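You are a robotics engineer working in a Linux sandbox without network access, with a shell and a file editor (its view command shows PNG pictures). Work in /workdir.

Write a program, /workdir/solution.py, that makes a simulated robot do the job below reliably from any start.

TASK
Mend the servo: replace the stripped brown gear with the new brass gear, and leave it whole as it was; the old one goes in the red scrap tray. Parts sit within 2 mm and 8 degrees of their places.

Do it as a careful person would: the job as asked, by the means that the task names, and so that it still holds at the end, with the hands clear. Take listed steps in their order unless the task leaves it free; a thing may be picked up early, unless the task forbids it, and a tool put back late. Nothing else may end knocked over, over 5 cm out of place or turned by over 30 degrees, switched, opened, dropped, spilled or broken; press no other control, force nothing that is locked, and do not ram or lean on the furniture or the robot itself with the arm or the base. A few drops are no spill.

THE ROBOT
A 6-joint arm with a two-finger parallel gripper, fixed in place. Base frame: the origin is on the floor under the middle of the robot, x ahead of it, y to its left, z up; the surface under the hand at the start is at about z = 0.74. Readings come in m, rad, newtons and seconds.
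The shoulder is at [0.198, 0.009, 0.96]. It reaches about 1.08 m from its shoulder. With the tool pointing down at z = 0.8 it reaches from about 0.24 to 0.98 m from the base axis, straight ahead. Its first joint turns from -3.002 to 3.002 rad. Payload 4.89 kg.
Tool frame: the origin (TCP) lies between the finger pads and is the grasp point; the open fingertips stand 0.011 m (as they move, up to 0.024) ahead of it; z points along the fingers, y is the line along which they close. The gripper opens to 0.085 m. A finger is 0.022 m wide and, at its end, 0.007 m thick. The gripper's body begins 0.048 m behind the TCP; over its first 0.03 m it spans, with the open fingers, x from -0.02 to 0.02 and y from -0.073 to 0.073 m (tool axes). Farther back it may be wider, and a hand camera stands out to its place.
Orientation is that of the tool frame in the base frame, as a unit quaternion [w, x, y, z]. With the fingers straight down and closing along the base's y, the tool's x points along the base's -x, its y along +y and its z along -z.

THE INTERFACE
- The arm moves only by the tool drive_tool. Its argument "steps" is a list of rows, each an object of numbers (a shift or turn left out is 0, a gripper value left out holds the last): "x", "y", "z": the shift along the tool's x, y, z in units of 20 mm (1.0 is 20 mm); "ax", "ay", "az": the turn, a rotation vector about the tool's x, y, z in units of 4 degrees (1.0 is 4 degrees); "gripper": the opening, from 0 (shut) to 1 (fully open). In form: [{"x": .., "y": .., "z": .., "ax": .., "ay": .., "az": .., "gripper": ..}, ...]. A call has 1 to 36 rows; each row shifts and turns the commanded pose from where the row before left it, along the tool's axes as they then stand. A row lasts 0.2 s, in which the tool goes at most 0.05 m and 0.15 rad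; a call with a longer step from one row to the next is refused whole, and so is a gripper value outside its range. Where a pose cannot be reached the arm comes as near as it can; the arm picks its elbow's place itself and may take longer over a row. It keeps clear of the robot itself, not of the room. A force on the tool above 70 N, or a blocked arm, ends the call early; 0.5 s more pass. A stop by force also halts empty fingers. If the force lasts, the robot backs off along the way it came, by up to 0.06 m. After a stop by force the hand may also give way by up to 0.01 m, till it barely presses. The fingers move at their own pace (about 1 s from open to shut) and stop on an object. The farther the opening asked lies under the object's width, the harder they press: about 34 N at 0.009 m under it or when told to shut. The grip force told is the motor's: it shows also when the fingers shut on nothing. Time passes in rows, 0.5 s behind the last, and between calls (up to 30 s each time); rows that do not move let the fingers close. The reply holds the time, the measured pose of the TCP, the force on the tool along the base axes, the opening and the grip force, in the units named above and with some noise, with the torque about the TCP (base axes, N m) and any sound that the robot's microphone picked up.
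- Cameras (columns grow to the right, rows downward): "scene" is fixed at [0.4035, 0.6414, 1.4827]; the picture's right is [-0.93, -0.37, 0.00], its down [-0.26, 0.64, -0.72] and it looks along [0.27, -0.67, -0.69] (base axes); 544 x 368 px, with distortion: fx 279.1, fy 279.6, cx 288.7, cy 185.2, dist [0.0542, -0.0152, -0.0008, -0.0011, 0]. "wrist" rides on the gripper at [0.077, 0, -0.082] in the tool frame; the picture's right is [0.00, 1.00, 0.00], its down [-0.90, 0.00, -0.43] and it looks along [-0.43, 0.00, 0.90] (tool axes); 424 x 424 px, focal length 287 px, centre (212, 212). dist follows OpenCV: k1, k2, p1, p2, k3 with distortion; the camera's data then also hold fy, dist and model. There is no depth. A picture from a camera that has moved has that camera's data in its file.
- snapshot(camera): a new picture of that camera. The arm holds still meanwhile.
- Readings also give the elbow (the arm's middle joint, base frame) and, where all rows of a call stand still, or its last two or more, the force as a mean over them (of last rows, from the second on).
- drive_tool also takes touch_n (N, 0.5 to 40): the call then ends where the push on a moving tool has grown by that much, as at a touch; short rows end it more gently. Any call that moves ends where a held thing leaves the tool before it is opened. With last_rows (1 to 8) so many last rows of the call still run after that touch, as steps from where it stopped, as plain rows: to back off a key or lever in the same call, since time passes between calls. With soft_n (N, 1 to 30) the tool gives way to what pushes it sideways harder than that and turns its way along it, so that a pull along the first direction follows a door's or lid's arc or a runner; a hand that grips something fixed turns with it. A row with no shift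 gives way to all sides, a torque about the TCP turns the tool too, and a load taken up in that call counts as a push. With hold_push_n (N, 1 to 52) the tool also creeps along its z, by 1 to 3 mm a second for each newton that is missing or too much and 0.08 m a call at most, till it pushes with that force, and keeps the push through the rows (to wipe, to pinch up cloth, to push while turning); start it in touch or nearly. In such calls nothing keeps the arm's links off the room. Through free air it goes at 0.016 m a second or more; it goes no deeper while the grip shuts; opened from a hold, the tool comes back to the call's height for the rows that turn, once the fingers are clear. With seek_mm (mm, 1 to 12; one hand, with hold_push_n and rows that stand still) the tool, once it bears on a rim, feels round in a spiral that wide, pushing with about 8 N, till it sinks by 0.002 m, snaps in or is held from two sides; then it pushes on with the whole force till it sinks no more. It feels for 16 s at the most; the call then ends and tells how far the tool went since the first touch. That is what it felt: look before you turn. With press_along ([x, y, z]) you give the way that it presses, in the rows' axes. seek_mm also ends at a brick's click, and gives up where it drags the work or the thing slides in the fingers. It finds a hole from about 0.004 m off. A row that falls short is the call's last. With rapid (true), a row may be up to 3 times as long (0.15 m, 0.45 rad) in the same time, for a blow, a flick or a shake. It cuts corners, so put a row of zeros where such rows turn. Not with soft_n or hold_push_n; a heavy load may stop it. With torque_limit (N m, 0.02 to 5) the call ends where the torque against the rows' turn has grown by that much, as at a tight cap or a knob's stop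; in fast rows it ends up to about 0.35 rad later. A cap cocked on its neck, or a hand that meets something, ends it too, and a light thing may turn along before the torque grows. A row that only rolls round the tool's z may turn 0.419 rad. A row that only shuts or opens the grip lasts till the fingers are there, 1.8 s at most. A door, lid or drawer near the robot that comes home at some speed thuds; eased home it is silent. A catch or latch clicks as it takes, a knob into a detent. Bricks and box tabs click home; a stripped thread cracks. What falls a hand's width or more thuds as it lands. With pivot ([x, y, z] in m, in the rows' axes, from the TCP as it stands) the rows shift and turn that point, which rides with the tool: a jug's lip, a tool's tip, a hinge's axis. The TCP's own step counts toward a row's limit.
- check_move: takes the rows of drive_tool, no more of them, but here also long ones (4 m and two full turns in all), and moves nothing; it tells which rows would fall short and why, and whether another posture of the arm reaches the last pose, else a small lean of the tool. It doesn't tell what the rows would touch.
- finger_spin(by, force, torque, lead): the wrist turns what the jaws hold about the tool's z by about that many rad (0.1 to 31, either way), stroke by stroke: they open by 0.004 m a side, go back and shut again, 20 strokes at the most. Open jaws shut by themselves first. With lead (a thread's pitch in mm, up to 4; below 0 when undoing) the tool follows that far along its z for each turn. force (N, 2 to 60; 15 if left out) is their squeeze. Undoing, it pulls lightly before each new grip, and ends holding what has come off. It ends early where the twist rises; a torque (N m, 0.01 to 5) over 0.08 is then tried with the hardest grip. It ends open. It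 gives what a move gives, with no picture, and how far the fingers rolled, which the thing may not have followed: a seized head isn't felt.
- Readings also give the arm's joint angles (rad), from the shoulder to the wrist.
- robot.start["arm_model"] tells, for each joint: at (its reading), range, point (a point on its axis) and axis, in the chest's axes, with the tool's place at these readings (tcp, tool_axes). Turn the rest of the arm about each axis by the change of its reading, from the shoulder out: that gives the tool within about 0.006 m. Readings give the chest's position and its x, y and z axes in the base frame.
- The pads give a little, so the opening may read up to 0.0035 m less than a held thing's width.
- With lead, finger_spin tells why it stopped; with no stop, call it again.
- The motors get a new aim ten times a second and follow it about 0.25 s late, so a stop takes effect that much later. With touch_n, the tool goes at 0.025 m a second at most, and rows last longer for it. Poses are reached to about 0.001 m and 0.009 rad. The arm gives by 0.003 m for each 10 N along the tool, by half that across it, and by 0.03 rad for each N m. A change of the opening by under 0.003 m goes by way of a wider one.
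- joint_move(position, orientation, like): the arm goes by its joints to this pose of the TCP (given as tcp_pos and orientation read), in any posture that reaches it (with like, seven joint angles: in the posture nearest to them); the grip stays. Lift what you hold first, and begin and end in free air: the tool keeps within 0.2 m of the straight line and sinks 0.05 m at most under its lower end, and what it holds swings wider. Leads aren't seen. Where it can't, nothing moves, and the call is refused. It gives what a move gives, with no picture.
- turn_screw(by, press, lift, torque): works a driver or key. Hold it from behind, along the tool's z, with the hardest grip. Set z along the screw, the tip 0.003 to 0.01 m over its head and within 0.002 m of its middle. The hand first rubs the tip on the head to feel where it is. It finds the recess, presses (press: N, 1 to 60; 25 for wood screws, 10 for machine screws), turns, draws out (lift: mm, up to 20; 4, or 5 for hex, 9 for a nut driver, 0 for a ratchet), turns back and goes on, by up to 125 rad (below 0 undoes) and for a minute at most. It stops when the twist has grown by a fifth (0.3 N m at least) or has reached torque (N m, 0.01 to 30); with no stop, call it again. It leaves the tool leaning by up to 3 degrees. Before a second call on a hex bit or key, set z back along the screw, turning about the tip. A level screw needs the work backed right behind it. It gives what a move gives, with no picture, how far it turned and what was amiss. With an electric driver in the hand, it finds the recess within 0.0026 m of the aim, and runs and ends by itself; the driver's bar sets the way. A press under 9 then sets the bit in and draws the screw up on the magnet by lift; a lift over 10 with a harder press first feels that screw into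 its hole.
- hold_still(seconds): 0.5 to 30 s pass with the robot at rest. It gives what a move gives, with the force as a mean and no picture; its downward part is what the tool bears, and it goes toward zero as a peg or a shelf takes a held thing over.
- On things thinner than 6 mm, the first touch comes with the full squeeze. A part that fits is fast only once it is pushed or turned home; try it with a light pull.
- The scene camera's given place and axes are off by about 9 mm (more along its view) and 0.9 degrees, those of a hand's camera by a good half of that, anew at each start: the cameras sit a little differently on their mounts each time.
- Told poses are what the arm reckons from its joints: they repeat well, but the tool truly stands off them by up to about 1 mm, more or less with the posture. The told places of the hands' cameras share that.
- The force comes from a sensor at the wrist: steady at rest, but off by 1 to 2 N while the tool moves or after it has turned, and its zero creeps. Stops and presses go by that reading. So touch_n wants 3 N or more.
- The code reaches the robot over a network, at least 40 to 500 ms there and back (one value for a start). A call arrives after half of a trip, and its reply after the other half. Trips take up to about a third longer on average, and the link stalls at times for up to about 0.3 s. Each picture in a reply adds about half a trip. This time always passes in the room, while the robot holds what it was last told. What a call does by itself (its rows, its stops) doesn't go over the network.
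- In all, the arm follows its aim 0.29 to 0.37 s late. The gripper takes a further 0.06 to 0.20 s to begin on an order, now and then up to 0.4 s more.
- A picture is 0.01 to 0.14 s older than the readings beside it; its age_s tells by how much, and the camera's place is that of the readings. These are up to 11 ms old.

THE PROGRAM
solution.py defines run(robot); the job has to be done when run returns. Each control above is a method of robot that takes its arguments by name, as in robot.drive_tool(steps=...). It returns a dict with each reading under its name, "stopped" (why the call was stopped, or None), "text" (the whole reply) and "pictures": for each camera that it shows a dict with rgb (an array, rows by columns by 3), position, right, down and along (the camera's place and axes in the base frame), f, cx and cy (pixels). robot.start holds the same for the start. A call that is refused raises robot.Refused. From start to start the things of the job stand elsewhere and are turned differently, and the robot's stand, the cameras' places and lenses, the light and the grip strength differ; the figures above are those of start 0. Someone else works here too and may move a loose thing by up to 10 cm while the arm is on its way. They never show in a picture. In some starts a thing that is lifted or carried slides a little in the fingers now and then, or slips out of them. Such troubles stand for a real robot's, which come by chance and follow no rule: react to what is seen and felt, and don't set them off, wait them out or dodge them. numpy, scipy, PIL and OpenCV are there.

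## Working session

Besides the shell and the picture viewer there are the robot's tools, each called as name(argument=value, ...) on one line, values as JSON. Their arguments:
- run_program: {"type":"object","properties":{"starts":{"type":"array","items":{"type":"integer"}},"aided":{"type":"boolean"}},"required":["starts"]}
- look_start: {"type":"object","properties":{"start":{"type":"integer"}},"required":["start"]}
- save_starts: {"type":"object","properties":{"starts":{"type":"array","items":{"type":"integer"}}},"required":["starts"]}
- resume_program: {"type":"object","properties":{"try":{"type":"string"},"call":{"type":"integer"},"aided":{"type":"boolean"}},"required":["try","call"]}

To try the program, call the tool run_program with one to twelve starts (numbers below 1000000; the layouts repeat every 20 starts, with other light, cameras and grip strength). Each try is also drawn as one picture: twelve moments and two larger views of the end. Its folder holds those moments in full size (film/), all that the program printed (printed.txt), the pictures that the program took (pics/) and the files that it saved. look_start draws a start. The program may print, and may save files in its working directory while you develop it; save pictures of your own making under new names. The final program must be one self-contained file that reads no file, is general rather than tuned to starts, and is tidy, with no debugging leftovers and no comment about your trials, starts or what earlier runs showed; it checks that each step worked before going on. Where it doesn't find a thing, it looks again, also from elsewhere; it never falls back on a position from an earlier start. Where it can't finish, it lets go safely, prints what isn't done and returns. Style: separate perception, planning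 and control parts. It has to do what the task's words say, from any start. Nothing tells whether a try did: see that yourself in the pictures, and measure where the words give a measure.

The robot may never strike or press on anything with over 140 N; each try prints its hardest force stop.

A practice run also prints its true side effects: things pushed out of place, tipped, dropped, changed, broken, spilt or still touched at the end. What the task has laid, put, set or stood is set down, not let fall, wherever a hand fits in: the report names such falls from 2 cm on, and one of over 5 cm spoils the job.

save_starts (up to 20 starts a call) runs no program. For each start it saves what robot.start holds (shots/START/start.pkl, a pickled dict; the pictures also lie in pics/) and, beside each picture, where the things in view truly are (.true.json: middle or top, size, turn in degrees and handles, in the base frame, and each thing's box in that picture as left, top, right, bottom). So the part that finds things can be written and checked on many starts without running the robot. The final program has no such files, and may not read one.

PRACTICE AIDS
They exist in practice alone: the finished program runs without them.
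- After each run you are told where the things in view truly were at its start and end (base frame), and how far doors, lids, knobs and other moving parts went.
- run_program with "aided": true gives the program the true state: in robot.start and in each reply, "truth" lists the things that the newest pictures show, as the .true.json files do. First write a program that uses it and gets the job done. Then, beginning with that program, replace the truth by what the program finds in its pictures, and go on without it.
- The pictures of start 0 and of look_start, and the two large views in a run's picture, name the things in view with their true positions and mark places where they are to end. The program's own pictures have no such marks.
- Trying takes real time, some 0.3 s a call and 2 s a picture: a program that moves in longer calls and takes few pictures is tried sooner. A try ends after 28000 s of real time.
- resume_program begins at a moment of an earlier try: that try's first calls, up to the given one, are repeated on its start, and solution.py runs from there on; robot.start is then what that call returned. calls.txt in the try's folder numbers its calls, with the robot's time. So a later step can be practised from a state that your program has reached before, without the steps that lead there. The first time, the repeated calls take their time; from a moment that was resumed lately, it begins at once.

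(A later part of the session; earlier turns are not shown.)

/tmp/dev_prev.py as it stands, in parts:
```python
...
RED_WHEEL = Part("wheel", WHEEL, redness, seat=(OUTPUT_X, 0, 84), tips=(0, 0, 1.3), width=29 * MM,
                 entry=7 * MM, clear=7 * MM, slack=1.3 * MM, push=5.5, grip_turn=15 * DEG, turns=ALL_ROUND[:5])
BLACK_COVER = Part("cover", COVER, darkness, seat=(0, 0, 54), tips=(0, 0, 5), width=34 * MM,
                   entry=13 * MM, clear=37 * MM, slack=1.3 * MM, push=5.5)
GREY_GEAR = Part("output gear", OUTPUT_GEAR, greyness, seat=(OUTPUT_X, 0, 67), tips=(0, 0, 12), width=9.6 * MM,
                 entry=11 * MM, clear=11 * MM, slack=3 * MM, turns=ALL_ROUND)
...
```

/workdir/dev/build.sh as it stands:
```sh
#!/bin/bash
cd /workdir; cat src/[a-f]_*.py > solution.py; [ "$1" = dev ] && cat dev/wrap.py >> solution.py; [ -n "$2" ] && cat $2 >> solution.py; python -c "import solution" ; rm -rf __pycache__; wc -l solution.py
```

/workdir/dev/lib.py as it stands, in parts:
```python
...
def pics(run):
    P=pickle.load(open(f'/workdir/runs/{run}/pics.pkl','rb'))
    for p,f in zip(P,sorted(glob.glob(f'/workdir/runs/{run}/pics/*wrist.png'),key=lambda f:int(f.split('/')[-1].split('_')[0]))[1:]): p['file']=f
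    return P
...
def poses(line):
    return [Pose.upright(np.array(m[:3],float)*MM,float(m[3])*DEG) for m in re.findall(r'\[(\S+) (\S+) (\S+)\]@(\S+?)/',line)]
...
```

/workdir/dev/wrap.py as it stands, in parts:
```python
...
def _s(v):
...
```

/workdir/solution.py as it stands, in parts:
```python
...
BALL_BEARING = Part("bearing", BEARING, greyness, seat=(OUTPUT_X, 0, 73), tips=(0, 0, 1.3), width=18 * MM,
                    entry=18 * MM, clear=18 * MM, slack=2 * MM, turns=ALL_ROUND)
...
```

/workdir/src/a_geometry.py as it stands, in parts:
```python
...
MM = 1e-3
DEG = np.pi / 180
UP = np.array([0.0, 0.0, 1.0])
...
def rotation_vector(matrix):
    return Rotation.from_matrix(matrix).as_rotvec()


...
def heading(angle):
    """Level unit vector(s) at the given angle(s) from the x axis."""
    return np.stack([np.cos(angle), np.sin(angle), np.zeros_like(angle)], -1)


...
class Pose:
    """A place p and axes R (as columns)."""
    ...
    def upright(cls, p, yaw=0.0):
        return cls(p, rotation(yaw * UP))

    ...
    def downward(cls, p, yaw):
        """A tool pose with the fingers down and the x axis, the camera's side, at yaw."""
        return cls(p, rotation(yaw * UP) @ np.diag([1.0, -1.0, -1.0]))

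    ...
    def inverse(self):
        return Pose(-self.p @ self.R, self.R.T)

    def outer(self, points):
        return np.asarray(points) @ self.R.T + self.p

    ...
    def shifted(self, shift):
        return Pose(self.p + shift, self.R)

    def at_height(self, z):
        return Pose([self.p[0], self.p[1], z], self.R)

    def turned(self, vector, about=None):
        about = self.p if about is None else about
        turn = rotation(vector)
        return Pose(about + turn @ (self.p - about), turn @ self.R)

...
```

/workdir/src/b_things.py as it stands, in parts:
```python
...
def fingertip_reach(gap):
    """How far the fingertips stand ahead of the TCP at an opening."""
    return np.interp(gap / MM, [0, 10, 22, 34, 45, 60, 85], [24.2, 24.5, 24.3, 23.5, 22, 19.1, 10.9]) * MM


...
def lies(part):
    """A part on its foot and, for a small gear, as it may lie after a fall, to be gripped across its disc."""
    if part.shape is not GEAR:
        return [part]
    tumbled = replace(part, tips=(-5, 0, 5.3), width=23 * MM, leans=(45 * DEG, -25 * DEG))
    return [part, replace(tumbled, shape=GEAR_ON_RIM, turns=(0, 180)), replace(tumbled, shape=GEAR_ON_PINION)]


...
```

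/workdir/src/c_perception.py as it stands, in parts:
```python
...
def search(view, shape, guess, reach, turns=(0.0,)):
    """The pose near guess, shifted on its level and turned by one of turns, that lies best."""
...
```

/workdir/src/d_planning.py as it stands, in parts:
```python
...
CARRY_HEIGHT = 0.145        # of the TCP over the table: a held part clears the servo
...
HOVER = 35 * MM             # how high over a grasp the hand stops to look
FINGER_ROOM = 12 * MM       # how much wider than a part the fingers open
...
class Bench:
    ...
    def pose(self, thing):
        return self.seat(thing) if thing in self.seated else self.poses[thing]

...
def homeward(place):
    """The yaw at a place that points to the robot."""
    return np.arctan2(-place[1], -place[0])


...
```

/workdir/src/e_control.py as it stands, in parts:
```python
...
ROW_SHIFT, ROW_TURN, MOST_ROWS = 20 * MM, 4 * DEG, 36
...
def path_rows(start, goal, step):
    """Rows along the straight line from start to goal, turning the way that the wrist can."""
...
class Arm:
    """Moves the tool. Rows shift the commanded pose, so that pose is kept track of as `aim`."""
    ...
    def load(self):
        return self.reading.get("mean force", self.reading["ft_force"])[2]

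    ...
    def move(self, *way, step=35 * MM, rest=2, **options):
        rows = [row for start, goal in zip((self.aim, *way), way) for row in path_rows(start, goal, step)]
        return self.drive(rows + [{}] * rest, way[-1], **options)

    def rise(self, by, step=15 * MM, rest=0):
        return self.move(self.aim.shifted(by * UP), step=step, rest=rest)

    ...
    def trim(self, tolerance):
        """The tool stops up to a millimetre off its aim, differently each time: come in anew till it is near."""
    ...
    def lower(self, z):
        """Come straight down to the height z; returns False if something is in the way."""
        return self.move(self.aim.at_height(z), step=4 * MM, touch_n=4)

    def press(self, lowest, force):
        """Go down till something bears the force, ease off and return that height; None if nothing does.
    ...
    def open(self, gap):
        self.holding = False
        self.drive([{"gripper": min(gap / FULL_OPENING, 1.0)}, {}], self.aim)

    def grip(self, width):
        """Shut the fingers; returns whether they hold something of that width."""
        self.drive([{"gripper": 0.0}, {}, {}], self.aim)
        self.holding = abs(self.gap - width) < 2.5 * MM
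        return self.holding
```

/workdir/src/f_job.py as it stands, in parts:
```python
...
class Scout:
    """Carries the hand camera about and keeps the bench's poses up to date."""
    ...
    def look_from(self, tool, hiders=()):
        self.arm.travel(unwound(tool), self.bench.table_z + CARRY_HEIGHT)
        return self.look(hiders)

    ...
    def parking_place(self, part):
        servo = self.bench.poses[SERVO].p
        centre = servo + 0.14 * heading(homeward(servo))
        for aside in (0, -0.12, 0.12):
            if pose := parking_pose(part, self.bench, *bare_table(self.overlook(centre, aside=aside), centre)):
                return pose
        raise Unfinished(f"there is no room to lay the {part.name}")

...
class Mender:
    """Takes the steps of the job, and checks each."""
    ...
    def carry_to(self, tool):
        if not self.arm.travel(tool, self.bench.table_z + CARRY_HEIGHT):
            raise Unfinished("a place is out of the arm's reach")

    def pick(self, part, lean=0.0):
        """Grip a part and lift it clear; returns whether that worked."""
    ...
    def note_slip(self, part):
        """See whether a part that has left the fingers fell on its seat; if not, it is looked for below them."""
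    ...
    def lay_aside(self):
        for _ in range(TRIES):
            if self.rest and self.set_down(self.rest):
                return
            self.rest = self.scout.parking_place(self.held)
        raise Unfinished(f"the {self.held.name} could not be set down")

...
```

```bash
cd /workdir; for d in runs/0[456]*/; do [ -f $d/pics.pkl ] && python - <<E
import pickle,glob
n=len(pickle.load(open('$d/pics.pkl','rb'))); m=len(glob.glob('$d/pics/*wrist.png'))
if m==n+1: print('$d'[5:8])
E
done | uniq -c | tr '\n' ' '; python dev/again.py OUTPUT_GEAR 065 045 052 058 044
```

```text
     12 042       8 043       7 045       5 046       1 047       1 048       8 053       8 058       6 059       8 060      12 065 held 24 old [0.85 0.87 0.93] new [0.88 0.9  0.94] shift [ 0.05 -0.06 -0.15] [0.17 0.28 0.43] ('045_start788168', '42')
loose 38 old [0.8  0.85 0.9 ] new [0.76 0.8  0.84] shift [0.   0.   0.01] [0.01 0.01 0.05] ('065_start830000', '37')
seated 17 old [0.86 0.87 0.89] new [0.84 0.85 0.89] shift [-0.   -0.    0.01] [0.02 0.01 0.05] ('065_start841011', '42')
```

```bash
cd /workdir; cat > /tmp/x_toss.py <<'E'

# whole job; once all three are parked, they are turned over (using the truth), then the job goes on
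_rng=np.random.default_rng()
def _tr(part): return [t for t in _T.values() if part.name.split()[0] in t['name']][0]
def _roll(m,c,yaw,width,before,after,deep=4,to=None):
    arm,z=m.arm,m.bench.table_z
    def tool(c,yaw,lean):
        t=Pose.upright(c,yaw).turned(lean*DEG*heading(yaw+np.pi/2))@Pose.downward([0,0,-deep*MM],np.pi)
        return t@Pose(-fingertip_reach(width)*UP)
    t=tool(c,yaw,before); low=t.outer([[x,0,fingertip_reach(width)] for x in(-.011,.011)])[:,2].min(); t=t.shifted(max(z+1.5*MM-low,0)*UP)
    arm.open(width+FINGER_ROOM); m.carry_to(t.shifted(HOVER*UP)); arm.trim(.4*MM); arm.lower(t.p[2]); arm.grip(width); arm.holding=False; arm.rise(HOVER)
    g=t.turned((after-before)*DEG*heading(yaw+np.pi/2),np.array(c))
    if to: g=g.turned((to.yaw-yaw)*UP,np.array(c)).shifted((to.p-c)*[1,1,0])
    m.carry_to(g.shifted(HOVER*UP)); arm.lower(g.p[2]+16*MM); arm.press(g.p[2]-15*MM,2); arm.open(width+FINGER_ROOM); arm.rise(HOVER,10*MM)
    m.scout.look_from(Pose.downward(g.p,homeward(g.p)).at_height(z+CARRY_HEIGHT))
def _toss(m,part):
    b=m.bench; home=b.poses[part]; place=m.scout.parking_place(lies(part)[1]); y=place.yaw
    C=lambda p=part: np.array(_tr(p)['centre'])
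    if part is GREY_GEAR and _rng.random()<.5:
        to=m.scout.parking_place(part); _roll(m,C(BALL_BEARING),home.yaw,18*MM,0,0,1,to); _notes.append('BEARING OFF')
        place=m.scout.parking_place(lies(part)[1]); y=place.yaw
    if not m.pick(part): return
    m.rest=place.turned({BLACK_COVER:-90,RED_WHEEL:-15}.get(part,0)*DEG*UP); m.lay_aside()
    if part is RED_WHEEL:
        w=29*MM; _roll(m,C()+2*MM*UP-3*MM*heading(y),y,w,52,-38,2)
        if _tr(part)['tilt']<120 and _rng.random()<.75: _roll(m,C()-2*MM*heading(y),y,w,40,-25)
    if part is BLACK_COVER:
        w=68*MM
        for _ in range(_rng.integers(1,4)): _roll(m,C(),y,w,50,-32)
    if part is GREY_GEAR:
        w=23*MM; _roll(m,C()-8*MM*UP-4*MM*heading(y),y,w,50,-35,0)
    to=Pose.upright(home.p,homeward(home.p)+np.pi+_rng.uniform(-2.5,2.5))
    _roll(m,C()+(8*MM*heading(y) if part is GREY_GEAR else 0),y,w,0,0,4,to)
    _notes.append(f"TOSS {part.name[:5]} {_tr(part)['tilt']}"); b.poses[part]=home
    if part is not RED_WHEEL: b.astray.add(part)
    if part is GREY_GEAR: b.poses[BALL_BEARING]=home; b.astray.add(BALL_BEARING)
_take=Mender.take
def _take2(m,action,check,part):
    if action==m.fit and part in(RED_WHEEL,BLACK_COVER,GREY_GEAR):
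        try: _toss(m,part)
        except Slipped: m.note_slip(part)
    return _take(m,action,check,part)
Mender.take=_take2
_ff=Scout.find_astray
def _ff2(s,p):
    r=_ff(s,p); t=_tr(p); _notes.append(f"{_s(r[0].shape)[-4:]}={t['tilt']}"); return r
Scout.find_astray=_ff2
_STEPS=(); _WATCH=('pick','insert','lower','press','set_down','sight_seat')
E
dev/build.sh dev /tmp/x_toss.py
```

```text
1580 solution.py
```

run_program(starts=[0,1,2,3], aided=true)

```text
start 0: the program ran to its end; ended at 2044 s after 946 calls; force stops 0; side effects: none; picture: runs/082_start0/film.png
truly, at the start (base frame, m): servo in its vice middle [0.589, -0.279, 0.779], turned -44.0 degrees; new brass gear middle [0.622, -0.472, 0.75], turned 102.0 degrees; black gear cover middle [0.589, -0.279, 0.808], turned -44.0 degrees; red servo wheel middle [0.578, -0.268, 0.829], turned -44.0 degrees; scrap tray top [0.631, -0.096, 0.744], turned -72.0 degrees
truly, at the end (base frame, m): servo in its vice middle [0.589, -0.279, 0.779], turned -44.0 degrees; grey output gear middle [0.578, -0.268, 0.819], turned 118.0 degrees; black gear cover middle [0.589, -0.279, 0.808], turned -43.0 degrees; red servo wheel middle [0.578, -0.268, 0.829], turned -178.0 degrees; stripped brown gear middle [0.63, -0.097, 0.75], turned -9.0 degrees; scrap tray top [0.631, -0.096, 0.744], turned -72.0 degrees; red scrap tray middle [0.631, -0.096, 0.755], turned -72.0 degrees; servo leaflet middle [0.865, -0.295, 0.873], turned -88.0 degrees
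The servo is mended and the brown gear is in the scrap tray.
TRUTH ['wheel[0.4 0.3 -0.0]@-134/0', 'bearing[0.4 0.3 -0.0]@-73/180']; 198 pics cpu 213; TOSS outpu 113; _RIM=113; _RIM=113; GEAR=0; RING=180; TOSS cover 180; _TOP=180; _TOP=180; SIDE=90; HOLE=0; HOLE=0; TOSS wheel 180; pick(wheel); _TOP=180; _TOP=180; _RIM=90; HEEL=0

start 1: the program ran to its end; ended at 2195 s after 1028 calls; force stops 0; side effects: none; picture: runs/082_start1/film.png
truly, at the start (base frame, m): servo in its vice middle [0.647, -0.359, 0.779], turned -122.0 degrees; new brass gear middle [0.587, -0.605, 0.75], turned -132.0 degrees; black gear cover middle [0.647, -0.359, 0.808], turned -122.0 degrees; red servo wheel middle [0.656, -0.346, 0.829], turned -122.0 degrees; scrap tray top [0.607, -0.182, 0.744], turned -76.0 degrees; white servo tray middle [0.607, -0.617, 0.749], turned -97.0 degrees
truly, at the end (base frame, m): servo in its vice middle [0.647, -0.359, 0.779], turned -122.0 degrees; black gear cover middle [0.647, -0.359, 0.808], turned -122.0 degrees; red servo wheel middle [0.656, -0.346, 0.829], turned 103.0 degrees; stripped brown gear middle [0.607, -0.182, 0.75], turned -10.0 degrees; scrap tray top [0.607, -0.182, 0.744], turned -76.0 degrees; red scrap tray middle [0.607, -0.182, 0.755], turned -76.0 degrees; servo leaflet middle [0.853, -0.336, 0.873], turned -92.0 degrees
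The servo is mended and the brown gear is in the scrap tray.
TRUTH ['wheel[0.2 0.7 -0.0]@-135/0']; 270 pics cpu 354; BEARING OFF; stopped in row 8: the held thing left the tool; GEAR=0; stopped in row 1: the held thing left the tool; F[1 -14 -6]@654.3; F[2 -14 -7]@662.1; GEAR=0; RING=0; SANK; TOSS cover 90; SIDE=90; SIDE=90; lower(); set_down(); stopped in row 7: the held thing left the tool; F[-0 14 6]@1199.7; F[-1 14 5]@1202.2; _TOP=180; _TOP=180; SIDE=90; HOLE=0; F[1 -14 -6]@1672.0; TOSS wheel 180; pick(wheel); _TOP=180; F[2 -15 -7]@1876.1; _TOP=180; _RIM=90; HEEL=0; F[-2 14 6]@2155.9; F[-1 14 6]@2158.1; F[-2 14 6]@2159.6; F[-2 15 6]@2161.1; F[-1 14 6]@2162.6

start 2: the program ran to its end; ended at 2208 s after 1030 calls; force stops 0; side effects: none; picture: runs/082_start2/film.png
truly, at the start (base frame, m): servo in its vice middle [0.679, -0.308, 0.779], turned -61.0 degrees; new brass gear middle [0.583, -0.209, 0.746], turned -81.0 degrees; black gear cover middle [0.679, -0.308, 0.808], turned -61.0 degrees; red servo wheel middle [0.671, -0.294, 0.829], turned -61.0 degrees; scrap tray top [0.609, -0.042, 0.744], turned -77.0 degrees; teal junior t-shirt middle [0.616, 0.299, 0.778], its own corners (two of the hem, then the upper outer ends) [[0.609, 0.276, 0.773], [0.642, 0.297, 0.746], [0.557, 0.323, 0.745], [0.712, 0.36, 0.745]], the middle of its top edge [0.631, 0.369, 0.746], 17% lying open; white laundry tub middle [0.61, 0.31, 0.775], turned 0.0 degrees; red scrap tray middle [0.609, -0.042, 0.755], turned -77.0 degrees
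truly, at the end (base frame, m): servo in its vice middle [0.678, -0.308, 0.779], turned -61.0 degrees; black gear cover middle [0.678, -0.308, 0.808], turned -60.0 degrees; red servo wheel middle [0.671, -0.294, 0.829], turned -60.0 degrees; stripped brown gear middle [0.609, -0.041, 0.75], turned -4.0 degrees; scrap tray top [0.609, -0.042, 0.744], turned -77.0 degrees; red scrap tray middle [0.609, -0.042, 0.755], turned -77.0 degrees; servo leaflet middle [0.865, -0.26, 0.873], turned -90.0 degrees
The servo is mended and the brown gear is in the scrap tray.
TRUTH ['bearing[0.4 0.7 -0.0]@-54/180']; 216 pics cpu 247; stopped in row 5: the held thing left the tool; GEAR=0; TOSS outpu 113; _RIM=113; _RIM=113; GEAR=0; RING=180; lower(); TOSS cover 90; SIDE=90; SIDE=90; _TOP=180; SIDE=90; HOLE=0; HOLE=0; pick(cover); HOLE=0; TOSS wheel 180; pick(wheel); _TOP=180; _TOP=180; _RIM=90; HEEL=0

start 3: the program ran to its end; ended at 1069 s after 516 calls; force stops 0; side effects: none; picture: runs/082_start3/film.png
truly, at the start (base frame, m): servo in its vice middle [0.271, 0.493, 0.779], turned -44.0 degrees; new brass gear middle [0.316, 0.612, 0.746], turned -106.0 degrees; black gear cover middle [0.271, 0.493, 0.808], turned -44.0 degrees; red servo wheel middle [0.259, 0.505, 0.829], turned -44.0 degrees; white servo tray middle [0.54, 0.554, 0.749], turned 3.0 degrees; red scrap tray middle [0.122, 0.592, 0.755], turned 0.0 degrees
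truly, at the end (base frame, m): servo in its vice middle [0.271, 0.493, 0.779], turned -44.0 degrees; white first gear middle [0.271, 0.493, 0.798], turned -44.0 degrees; silver second gear middle [0.259, 0.505, 0.803], turned -44.0 degrees; new brass gear middle [0.272, 0.493, 0.808], turned 149.0 degrees; grey output gear middle [0.259, 0.504, 0.819], turned 119.0 degrees; ball bearing middle [0.111, 0.391, 0.742], turned 4.0 degrees; black gear cover middle [0.274, 0.36, 0.754], turned -44.0 degrees; red servo wheel middle [0.183, 0.411, 0.745], turned -44.0 degrees; stripped brown gear middle [0.122, 0.592, 0.75], turned 78.0 degrees; scrap tray top [0.122, 0.592, 0.744], turned 0.0 degrees; red scrap tray middle [0.122, 0.592, 0.755], turned 0.0 degrees
solution.py:461: RuntimeWarning: invalid value encountered in scalar divide
  self.coverage = self.share.sum() / share[expected].sum()
TRUTH ['wheel[9.7 -120.1 -84.0]@-0/0', 'cover[94.5 -93.6 -54.0]@-0/0', 'bearing[-28.2 -184.5 -73.0]@48/180']; 151 pics cpu 137; TOSS outpu 113; _RIM=113; _RIM=113; GEAR=0;  None] + self.normals[:, None] * steps[:, None])
  File "solution.py", line 423, in colours
    return cv2.remap(self.smooth, grid[..., 0], grid[..., 1], cv2.INTER_CUBIC,
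           ~~~~~~~~~^^^^^^^^^^^^^^^^^^^^^^^^^^^^^^^^^^^^^^^^^^^^^^^^^^^^^^^^^^
                     borderMode=cv2.BORDER_REPLICATE)
                     ^^^^^^^^^^^^^^^^^^^^^^^^^^^^^^^^
cv2.error: OpenCV(4.12.0) /io/opencv/modules/imgproc/src/imgwarp.cpp:1703: error: (-215:Assertion failed) !_map1.empty() in function 'remap'
```

```bash
cd /workdir; S='s/  */ /g'; grep -B12 -m1 Traceback runs/082_start3/log.txt | sed "$S" | cut -c1-200; grep "File" runs/082_start3/log.txt | awk '{print $NF}' | tr '\n' ' '; echo; for r in 0 2 3; do echo == $r; grep -n "|bearing\|> retrieve\|> set_down\|> pick" runs/082_start$r/log.txt | sed "$S" | awk '/bearing.*\/180/{print; exit} {print}' | tail -7 | cut -c1-210; done
```

```text
 = from_two_sides(bearing, [108.82 393.47 739.45]@-0.8/0.0, 0.0040, ((OPEN_SERVO, [270.19 493.49 739.40]@-44.2/0.0), (SCRAP_TRAY, [121.67 592.58 737.90]@0.4/0.0), (WHEEL, [182.46 410.89 739.27]@-44.3/
 > from_two_sides(bearing, [109.98 392.62 739.48]@0.0/0.0, 0.0040, ((OPEN_SERVO, [270.19 493.49 739.40]@-44.2/0.0), (SCRAP_TRAY, [121.67 592.58 737.90]@0.4/0.0), (WHEEL, [182.46 410.89 739.27]@-44.3/0
 1067.9 n5 [169.3 381.8 1079.7]@-102.9/0.1 F[4.0 2.7 -2.0] g21.1 
 pic 149
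 = recognise(view149, BEARING, [109.98 392.62 739.48]@0.0/0.0, 0.0075, 3.1416, 0.0040) -> ([111.00 391.48 739.67]@0.0/0.0, 0.9016)
 1069.1 n8 [169.3 381.8 1079.7]@-102.9/0.1 F[4.1 2.1 -1.7] g21.1 
 pic 150
 = recognise(view150, BEARING, [109.98 392.62 739.48]@0.0/0.0, 0.0075, 3.1416, 0.0040) -> ([110.97 391.49 739.58]@0.0/0.0, 0.9104)
 = recognise(view149, BEARING, [110.97 391.49 739.58]@0.0/0.0, 0.0080, 0.4189) -> ([111.00 391.50 739.58]@0.0/0.0, 0.9020)
 ! from_two_sides(bearing, [109.98 392.62 739.48]@0.0/0.0, 0.0040, ((OPEN_SERVO, [270.19 493.49 739.40]@-44.2/0.0), (SCRAP_TRAY, [121.67 592.58 737.90]@0.4/0.0), (WHEEL, [182.46 410.89 739.27]@-44.3/0
 ! find_astray(bearing) error("OpenCV(4.12.0) /io/opencv/modules/imgproc/src/imgwarp.cpp:1703: error: (-215:Assertion failed) !_map1.empty() in function 'remap'\n")
 ! retrieve(bearing) error("OpenCV(4.12.0) /io/opencv/modules/imgproc/src/imgwarp.cpp:1703: error: (-215:Assertion failed) !_map1.empty() in function 'remap'\n")
Traceback (most recent call last):
run run _take2 take w retrieve _ff2 w find_astray candidates w from_two_sides triangulate refine refine match colours 
== 0
441:373.8 n19 [458.2 -112.3 799.3]@-100.9/35.1 F[1.0 -1.4 3.1] g21.6 |output [461 -100 784]@75.0/85 |bearing [461 -97 783]@70.0/85
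442: 376.0 n7t [458.2 -112.2 780.0]@-100.9/35.1 F[-0.6 -0.3 -1.0] g21.6 |output [461 -100 764]@75.0/85 |bearing [461 -97 763]@85.0/85
444: 379.8 n36t [458.2 -112.5 768.4]@-100.9/35.1 F[0.0 -0.5 0.6] g21.6 stopped in row 16: TOUCH |output [461 -100 752]@75.0/85 |bearing [461 -97 751]@70.0/85
448:383.6 n2 [458.2 -112.6 768.4]@-100.9/35.1 F[-0.1 -0.3 0.3] g35.7 |output [462 -106 748]@-67.0/113 |bearing [463 -104 749]@-73.0/117
459: 403.9 n3 [463.5 -98.4 767.8]@-100.9/0.1 F[-0.4 0.3 0.6] g22.8 |bearing [462 -104 749]@-75.0/119
461:405.3 n3 [463.0 -98.2 803.5]@-100.9/0.3 F[-0.5 -0.3 -0.6] g22.8 |output [461 -106 783]@-70.0/113 |bearing [459 -111 780]@-65.0/113
462:406.9 n4 [462.7 -98.1 885.2]@-100.9/0.3 F[-0.8 0.9 -0.3] g22.8 |output [460 -106 865]@-70.0/113 |bearing [445 -137 742]@-112.0/180
== 2
559:440.1 n4 [459.0 -297.8 884.2]@-124.3/49.9 F[-0.5 0.0 -1.4] g21.5 |output [451 -310 872]@55.0/0 |bearing [451 -310 868]@55.0/0
560:444.6 n19 [438.2 -329.7 799.2]@-124.6/34.9 F[-1.7 -1.2 0.3] g21.5 |output [445 -320 784]@49.0/85 |bearing [447 -317 783]@64.0/85
561: 446.8 n7t [437.4 -329.2 779.7]@-124.6/34.9 F[0.5 -0.2 0.2] g21.5 |output [444 -320 765]@49.0/85 |bearing [446 -317 764]@61.0/85
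563: 450.8 n36t [437.9 -329.3 767.6]@-124.6/34.9 F[-0.8 -0.1 0.0] g21.5 stopped in row 17: TOUCH |output [444 -320 752]@49.0/85 |bearing [446 -317 751]@61.0/85
567:454.7 n2 [437.8 -329.4 767.7]@-124.6/34.9 F[-0.5 -0.1 -0.1] g35.7 |output [444 -325 748]@-91.0/113 |bearing [445 -323 749]@-99.0/117
577: 473.4 n3 [448.3 -318.3 768.8]@-124.6/0.3 F[0.0 0.5 -0.4] g23.2 |bearing [444 -323 749]@-99.0/120
579:474.7 n3 [448.1 -318.8 803.5]@-124.6/0.3 F[-0.4 0.5 -0.9] g23.2 |output [443 -325 782]@-93.0/113 |bearing [417 -347 742]@-114.0/180
== 3
447:394.6 n19 [87.2 397.4 799.4]@-8.9/34.9 F[-1.3 1.4 -2.1] g21.6 |output [76 399 785]@170.0/85 |bearing [73 400 784]@167.0/85
448: 396.7 n7t [87.3 397.4 779.9]@-8.9/34.9 F[0.1 0.2 -0.7] g21.6 |output [76 399 765]@170.0/85 |bearing [73 400 764]@173.0/85
450: 400.8 n36t [87.3 397.8 767.2]@-8.9/34.9 F[0.6 -0.3 1.1] g21.6 stopped in row 17: TOUCH |output [76 399 752]@169.0/85 |bearing [73 400 751]@163.0/85
454:404.6 n2 [87.4 397.8 767.2]@-8.7/34.9 F[0.2 -0.3 0.5] g35.5 |output [82 401 748]@24.0/113 |bearing [79 402 749]@18.0/117
467: 427.5 n3 [74.5 402.2 768.3]@-8.9/0.2 F[-0.9 -0.8 0.2] g22.8 |bearing [80 401 749]@17.0/119
469:428.8 n3 [74.2 401.8 803.0]@-8.9/0.2 F[-0.5 -0.3 -0.1] g22.8 |output [81 400 783]@21.0/113 |bearing [87 398 779]@24.0/114
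470:430.3 n4 [74.2 401.6 885.0]@-8.9/0.2 F[0.0 -0.4 -1.0] g22.8 |output [81 400 864]@21.0/113 |bearing [111 391 742]@4.0/180
```

```bash
cd /workdir; S='s/  */ /g'; f=runs/082_start1/log.txt; grep -B12 -A2 " 654.3 " $f | sed "$S" | cut -c1-190; echo; grep -B22 -A3 "row 7: the held" $f | sed "$S" | cut -c1-190; echo; grep -B3 -A6 " 2155.9 " $f | sed "$S" | cut -c1-190
```

```text
 > from_two_sides(output gear, [505.40 -238.78 739.50]@0.0/0.0, 0.0040, ((OPEN_SERVO, [647.14 -359.33 739.60]@-122.3/0.0), (SCRAP_TRAY, [606.75 -181.77 739.50]@-76.2/0.0), (WHEEL, [535.22 -3
 643.5 n6 [476.0 -301.5 1079.8]@153.9/0.0 F[0.2 -5.3 -2.1] g21.9 
 pic 96
 = recognise(view96, OUTPUT_GEAR, [505.40 -238.78 739.50]@0.0/0.0, 0.0098, 3.1416, 0.0040) -> ([504.19 -241.45 738.36]@0.0/0.0, 0.5348)
 645.9 n8 [537.6 -175.9 1079.8]@153.9/0.0 F[0.8 -4.8 -2.3] g21.9 
 pic 97
 = recognise(view97, OUTPUT_GEAR, [505.40 -238.78 739.50]@0.0/0.0, 0.0098, 3.1416, 0.0040) -> ([504.37 -238.89 740.21]@0.0/0.0, 0.5615)
 = recognise(view96, OUTPUT_GEAR, [504.37 -238.89 740.21]@0.0/0.0, 0.0080, 0.4189) -> ([503.75 -241.63 740.21]@0.0/0.0, 0.5293)
 = refine (view97, view96) OUTPUT_GEAR [505.34 -240.99 732.06]@0.0/0.0 -> ([505.51 -240.97 732.24]@0.0/0.0, 0.5560)
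 = from_two_sides(output gear, [505.40 -238.78 739.50]@0.0/0.0, 0.0040, ((OPEN_SERVO, [647.14 -359.33 739.60]@-122.3/0.0), (SCRAP_TRAY, [606.75 -181.77 739.50]@-76.2/0.0), (WHEEL, [535.22 -3
 649.7 n12 [506.3 -240.9 884.7]@153.9/0.0 F[1.2 -5.2 -2.8] g21.9 
 pic 98
 654.3 n19 [506.9 -241.2 885.0]@-106.3/0.1 F[1.2 -13.9 -6.4] g21.9 
 pic 99
 = recognise(view98, OUTPUT_GEAR, [505.51 -240.97 732.24]@-85.7/0.0, 0.0150, 3.1416, 0.0040) -> ([506.38 -241.79 729.75]@-85.7/0.0, 0.5082)

 1159.6 n4 [395.9 -420.7 884.9]@-137.4/0.1 F[0.6 -0.3 -0.2] g80.7 
 1162.8 n12 [401.8 -415.9 884.9]@-136.9/49.9 F[2.2 -0.8 -0.6] g80.7 
 1164.4 n5 [401.1 -415.8 797.6]@-136.8/49.9 F[2.3 -0.8 -1.1] g80.7 
 1165.9 n4 [401.4 -415.9 798.4]@-137.3/49.9 F[2.2 -0.9 -1.2] g80.7 
 1167.4 n4 [401.5 -416.0 798.0]@-137.1/49.9 F[2.5 -0.6 -1.0] g80.7 
 1168.9 n4 [400.5 -415.9 797.8]@-137.1/49.9 F[2.0 -0.8 -1.1] g80.7 
 1170.4 n4 [400.7 -416.0 797.9]@-137.2/49.9 F[2.4 -0.7 -0.9] g80.7 
 = trim [0.1 0.4 -0.2] -> [-0.3 0.2 0.1] in 4
 1173.3 n11t [400.6 -416.2 762.9]@-137.2/49.9 F[-0.1 0.4 -0.3] g80.7 
 = lower(0.7628) -> True
 1175.2 n3 [400.6 -416.1 763.0]@-137.3/49.9 F[-0.2 0.3 0.2] g68.0 
 = grip(0.0680) -> True
 1177.1 n6 [401.3 -416.3 778.4]@-137.3/49.9 F[-0.2 -0.4 -1.2] g68.0 |gear [396 -422 772]@-47.0/90
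 = pick(cover, 50) -> True
 > lay_aside()
 > set_down([407.25 -409.65 752.97]@43.1/82.0)
 1178.8 n5 [401.3 -416.3 884.4]@-137.3/49.9 F[-0.8 -0.1 -0.7] g68.0 |gear [396 -422 878]@-47.0/90
 1183.2 n18 [391.4 -425.0 797.9]@-137.0/32.0 F[-3.2 0.8 0.5] g68.0 |gear [395 -422 790]@-47.0/172
 1184.8 n9t [391.4 -425.1 786.8]@-136.9/32.0 F[-0.7 0.3 0.2] g66.7 stopped in row 5: TOUCH |gear [391 -427 754]@-49.0/180
 = lower(0.7731) -> False
 = set_down([407.25 -409.65 752.97]@43.1/82.0) -> False
 > parking_place(cover)
 1186.6 n12 [391.7 -424.8 894.4]@-137.0/31.8 F[-0.6 1.1 0.6] g20.8 stopped in row 7: the held thing left the tool |gear [311 -542 759]@-33.0/161
 ! parking_place(cover) Slipped()
 ! lay_aside() Slipped()
 ! retrieve(cover) Slipped()

 = pick(wheel) -> True
 > sight_seat(wheel)
 2149.4 n5 [441.1 -404.5 894.7]@-117.2/0.5 F[-0.4 0.4 -0.2] g30.0 |servo [441 -405 875]@-87.0/1
 2155.9 n29 [643.6 -382.4 894.7]@73.2/0.7 F[-1.9 14.3 5.7] g30.0 |servo [644 -383 875]@103.0/1
 pic 265
 > check_servo(view265)
 = recognise(view265, OPEN_SERVO, [647.32 -358.88 739.60]@-122.2/0.0, 0.0080, 0.1047) -> ([647.27 -359.12 739.60]@-122.3/0.0, 0.9785)
 = check_servo(view265) -> True
 = recognise(view265, WHEEL, [643.60 -383.04 869.49]@-121.8/0.7, 0.0050, 0.4189, 0.0010) -> ([643.55 -382.61 869.53]@-121.7/0.7, 0.9507)
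 = held_pose(view265, WHEEL, [-0.35 0.00 25.22]@-165.0/0.0, [643.60 -382.40 894.70]@73.2/0.7) -> [-0.14 -0.19 25.39]@-165.2/0.0
```

```bash
cd /workdir; S='s/  */ /g'; f=runs/082_start3/log.txt; grep -A60 "> find_astray(bearing" $f | grep " n[0-9]\|from_two_sides.*->\|refine" | sed "$S" | sed 's/((OPEN.*))//' | cut -c1-170; tail -5 runs/082_start3/calls.txt; cat /tmp/x_map.py; cat > /tmp/x_probe.py <<'E'

def _run(robot):
    arm=Arm(robot); print(arm.reading['joint angles']); R=robot.r
    g=Pose.downward([.042,.411,1.08],arm.pose.yaw)
    print(R.check_move(steps=path_rows(arm.aim,g,.035))['text'][:600])
    o=R.drive_tool(steps=path_rows(arm.aim,g,.035)); print(o['text'][:900])
E
dev/build.sh dev /tmp/x_probe.py
```

```text
 855.2 n8 [258.3 504.1 1079.6]@90.8/0.1 F[-1.4 -0.3 0.2] g21.1 
 861.6 n28 [153.3 479.6 1079.5]@-108.0/0.1 F[4.7 3.4 -2.3] g21.1 
 866.7 n8 [177.3 378.0 1079.6]@-106.0/0.2 F[4.5 3.2 -2.1] g21.1 
 868.0 n8 [174.7 379.1 1079.6]@-106.0/0.3 F[5.1 3.2 -2.1] g21.1 
 = refine (view103, view104) BEARING [106.05 400.78 695.67]@0.0/0.0 -> ([105.82 400.80 696.83]@0.0/0.0, 0.7080)
 = from_two_sides(bearing, [110.98 391.35 742.10]@0.0/0.0, 0.0040,  -> ([105.82 400.80 696.83]@0.0/0.0, 0.0000)
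 870.0 n5 [174.7 379.1 1079.6]@-106.0/0.3 F[4.9 2.8 -2.3] g21.1 
 871.2 n8 [174.7 379.1 1079.6]@-106.0/0.3 F[4.9 2.6 -2.4] g21.1 
 = refine (view105, view106) BEARING [207.65 200.20 1661.65]@0.0/0.0 -> ([207.65 200.20 1661.65]@0.0/0.0, 0.0000)
 = from_two_sides(bearing, [110.99 391.35 742.16]@0.0/0.0, 0.0040,  -> ([207.65 200.20 1661.65]@0.0/0.0, 0.0000)
 874.7 n9 [149.6 526.5 1080.1]@-98.8/0.1 F[4.8 2.6 -2.6] g21.1 
 878.3 n9 [11.1 547.5 1080.0]@-98.8/0.1 F[4.9 2.3 -2.4] g21.1 
 = refine (view107, view108) BEARING_ON_RIM [83.13 538.49 734.13]@89.1/0.0 -> ([82.74 538.40 734.54]@89.3/0.0, 0.7243)
 = from_two_sides(bearing, [80.70 537.63 740.33]@89.9/0.0, 0.0040,  -> ([82.74 538.40 734.54]@89.3/0.0, 0.7243)
 884.5 n17 [82.5 538.5 884.7]@-148.6/0.2 F[3.3 2.1 -2.2] g21.1 
 889.2 n19 [82.6 538.5 885.0]@-48.9/0.3 F[6.4 3.5 -3.5] g21.1 
 = refine (view109, view110) BEARING [77.94 539.95 748.56]@-90.7/0.0 -> ([77.13 540.70 747.99]@-90.7/0.0, 0.3851)
 = refine (view110, view109) BEARING [78.27 541.35 742.39]@-90.7/0.0 -> ([78.60 541.71 741.44]@-90.7/0.0, 0.4274)
 = refine (view109, view110) BEARING_ON_RIM [82.92 539.21 737.37]@-84.9/0.0 -> ([83.64 537.41 736.56]@-86.8/0.0, 0.5069)
 = refine (view110, view109) BEARING_ON_RIM [83.20 537.55 735.39]@-90.4/0.0 -> ([83.66 537.50 735.58]@-89.9/0.0, 0.5027)
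 894.6 n8 [82.3 537.5 1079.8]@-48.9/0.3 F[6.4 2.8 -3.7] g21.1 
512 1065.8 s snapshot
513 1067.9 s drive_tool
514 1068.1 s snapshot
515 1069.1 s drive_tool
516 1069.2 s snapshot

def _run(robot):
    arm=Arm(robot); arm.holding=True
    servo=Pose.upright(arm.pose.p,10*DEG); z0=0.8229
    base=Pose.downward([0.2730,0.5094,z0],190*DEG)
    rng=np.random.default_rng(1); out=[]; shown=0
    for k in range(24):
        d=heading(rng.uniform(0,6.28))*1.0*MM
        tool=base.shifted(servo.R@d); arm.aim=arm.pose
        arm.move(tool.shifted(16*MM*UP),step=3*MM,rest=2); arm.snapped=False
        h=arm.press(z0-3*MM,3); p1=arm.pose
        s=f"at{_f(((p1.p-base.p)@servo.R)[:2])} h{(arm.pose.p[2]-z0)/MM:.1f}"
        if not arm.snapped:
            t=arm.reading['clock']
            r=arm.reading=robot.drive_tool(steps=[{}]*3,hold_push_n=6,seek_mm=2)
            if shown<2: print(r['text'][:700]); shown+=1
            s+=f" seek {r['clock']-t:.0f}s ->{_f(((arm.pose.p-base.p)@servo.R)[:2])} h{(arm.pose.p[2]-z0)/MM:.1f} F{_f(r['ft_force'],1,0)} {r.get('heard')} {str(r['stopped'])[:30]} {_f(_T['servo in its vice']['centre'][:2],n=0)}"
            arm.aim=arm.pose
        if arm.pose.p[2]<z0+1.5*MM: base=Pose([*(0.5*base.p+0.5*arm.pose.p)[:2],z0],base.R)
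        out.append(s); arm.rise(z0+18*MM-arm.pose.p[2],3*MM,2)
    print('\n'.join(out))
1538 solution.py
```

resume_program(try="082_start3", call=514)

```text
start 3: the program ran to its end; ended at 1069 s after 2 calls; force stops 0; side effects: none; picture: runs/083_start3/film.png
truly, at the start (base frame, m): servo in its vice middle [0.271, 0.493, 0.779], turned -44.0 degrees; new brass gear middle [0.316, 0.612, 0.746], turned -106.0 degrees; black gear cover middle [0.271, 0.493, 0.808], turned -44.0 degrees; red servo wheel middle [0.259, 0.505, 0.829], turned -44.0 degrees; white servo tray middle [0.54, 0.554, 0.749], turned 3.0 degrees; red scrap tray middle [0.122, 0.592, 0.755], turned 0.0 degrees
truly, at the end (base frame, m): servo in its vice middle [0.271, 0.493, 0.779], turned -44.0 degrees; white first gear middle [0.271, 0.493, 0.798], turned -44.0 degrees; silver second gear middle [0.259, 0.505, 0.803], turned -44.0 degrees; new brass gear middle [0.272, 0.493, 0.808], turned 149.0 degrees; grey output gear middle [0.259, 0.504, 0.819], turned 119.0 degrees; ball bearing middle [0.111, 0.391, 0.742], turned 4.0 degrees; black gear cover middle [0.274, 0.36, 0.754], turned -44.0 degrees; red servo wheel middle [0.183, 0.411, 0.745], turned -44.0 degrees; stripped brown gear middle [0.122, 0.592, 0.75], turned 78.0 degrees; scrap tray top [0.122, 0.592, 0.744], turned 0.0 degrees; red scrap tray middle [0.122, 0.592, 0.755], turned 0.0 degrees
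[0.949, -0.276, 0.0, 1.969, 1.695, 1.573, -0.396]
would fall short: row 1, 2, 3, 4 (row 1: the arm would meet the robot's body; short by 0.033 m and 0.0 rad; another posture of the arm reaches the last pose)
clock: 1069.2
tcp_pos: [0.1691, 0.3816, 1.0796]
orientation: [0.001, -0.623, 0.782, 0.0]
ft_force: [3.8, 2.3, -1.9]
wrist_torque: [-0.34, 0.5, -0.06]
finger_gap: 0.0211
grasp_force: 0.1
joint angles: [0.949, -0.276, 0.0, 1.969, 1.695, 1.573, -0.396]
elbow: [-0.0131, -0.0901, 1.3691]
out of reach, approached as far as the arm can: row 1 (row 1: the arm would meet the robot's body; short by 0.033 m and 0.0 rad)
joints allow a turn about the tool's z of: [3.316, -2.618]
chest position: [-0.0, -0.0, 0.9599]
chest axes: [[1.0, 0.0, 0.0], [0.0, 1.0, 0.0], [0.0, 0.0, 1.0]]
0 pics cpu 0;
```

```bash
cd /workdir; cat > /tmp/x_probe.py <<'E'

import re
def _run(robot):
    arm=Arm(robot); R=robot.r
    def row(a,b):
        c=a.inverse()@b; return dict(zip(("x","y","z","ax","ay","az"),np.r_[c.p/ROW_SHIFT,rotation_vector(c.R)/ROW_TURN].tolist()))
    arm.move(arm.aim.at_height(1.1))
    for b in (-75,-50,-25,0,25,50,75,90):
        d=heading(b*DEG); arm.move(Pose.downward(.6*d+1.1*UP,b*DEG+np.pi)); out=f'{b:4}'
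        for z,lean in ((1.08,0),(.895,0),(.77,0),(.885,55),(.765,55),(.885,-38),(.77,-38)):
            P=[Pose.downward(r*d+z*UP,b*DEG+np.pi) for r in np.arange(.6,.26,-.01)]
            if lean: P=[p.turned(np.pi/2*UP).turned(-lean*DEG*d) for p in P]
            t=R.check_move(steps=[row(x,y) for x,y in zip([arm.aim]+P,P)])['text']; m=re.search(r'row (\d+): (.*?);',t)
            out+=f" | {.61-.01*int(m[1]):.2f} {m[2][-6:]}" if m else ' | ok        '
        print(out)
E
dev/build.sh dev /tmp/x_probe.py; python - <<'E'
import json,glob,numpy as np
for s in range(20):
    f=glob.glob(f'/workdir/shots/{s}/pics/*scene*.true.json')[0]; T=json.load(open(f)); T=T if isinstance(T,list) else T.get('things',T)
    t=[t for t in T if 'vice' in t['name']]
    if t: c=t[0]['centre']; print(s,f'{np.hypot(*c[:2]):.2f}/{np.degrees(np.arctan2(c[1],c[0])):.0f}',end='; ')
E
```

```text
1547 solution.py
0 0.65/-25; 1 0.74/-29; 2 0.75/-24; 3 0.56/61; 4 0.71/55; 5 0.64/-25; 6 0.63/59; 7 0.69/61; 8 0.68/69; 9 0.73/-22; 10 0.68/57; 11 0.60/-28; 12 0.71/-22; 13 0.70/-25; 14 0.64/-19; 15 0.60/-29; 16 0.65/63; 17 0.58/62; 18 0.68/-22; 19 0.68/-35; 
```

run_program(starts=[0], aided=true)

```text
start 0: the program ran to its end; ended at 33 s after 65 calls; force stops 0; side effects: none; picture: runs/084_start0/film.png
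truly, at the start (base frame, m): servo in its vice middle [0.589, -0.279, 0.779], turned -44.0 degrees; new brass gear middle [0.622, -0.472, 0.75], turned 102.0 degrees; black gear cover middle [0.589, -0.279, 0.808], turned -44.0 degrees; red servo wheel middle [0.578, -0.268, 0.829], turned -44.0 degrees; scrap tray top [0.631, -0.096, 0.744], turned -72.0 degrees
truly, at the end (base frame, m): servo in its vice middle [0.589, -0.279, 0.779], turned -44.0 degrees; black gear cover middle [0.589, -0.279, 0.808], turned -44.0 degrees; red servo wheel middle [0.578, -0.268, 0.829], turned -44.0 degrees; scrap tray top [0.631, -0.096, 0.744], turned -72.0 degrees
 -75 | 0.33 s body | 0.34 s body | 0.36 s body | ok         | 0.30 s body | 0.56 s body | 0.51 s body
 -50 | ok         | ok         | 0.30 s body | ok         | 0.31 s body | 0.32 s body | 0.33 s body
 -25 | ok         | ok         | 0.32 s body | ok         | ok         | ok         | ok        
   0 | ok         | ok         | 0.32 s body | ok         | ok         | 0.28 s body | ok        
  25 | ok         | ok         | 0.32 s body | ok         | 0.27 s body | 0.29 s body | 0.28 s body
  50 | 0.39 s body | ok         | 0.30 s body | ok         | ok         | 0.28 s body | 0.27 s body
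  75 | 0.40 s body | 0.33 s body | 0.27 s body | ok         | ok         | ok         | ok        
  90 | 0.40 s body | 0.32 s body | ok         | ok         | ok         | 0.28 s body | ok        
TRUTH ['?']; 0 pics cpu 0;
```

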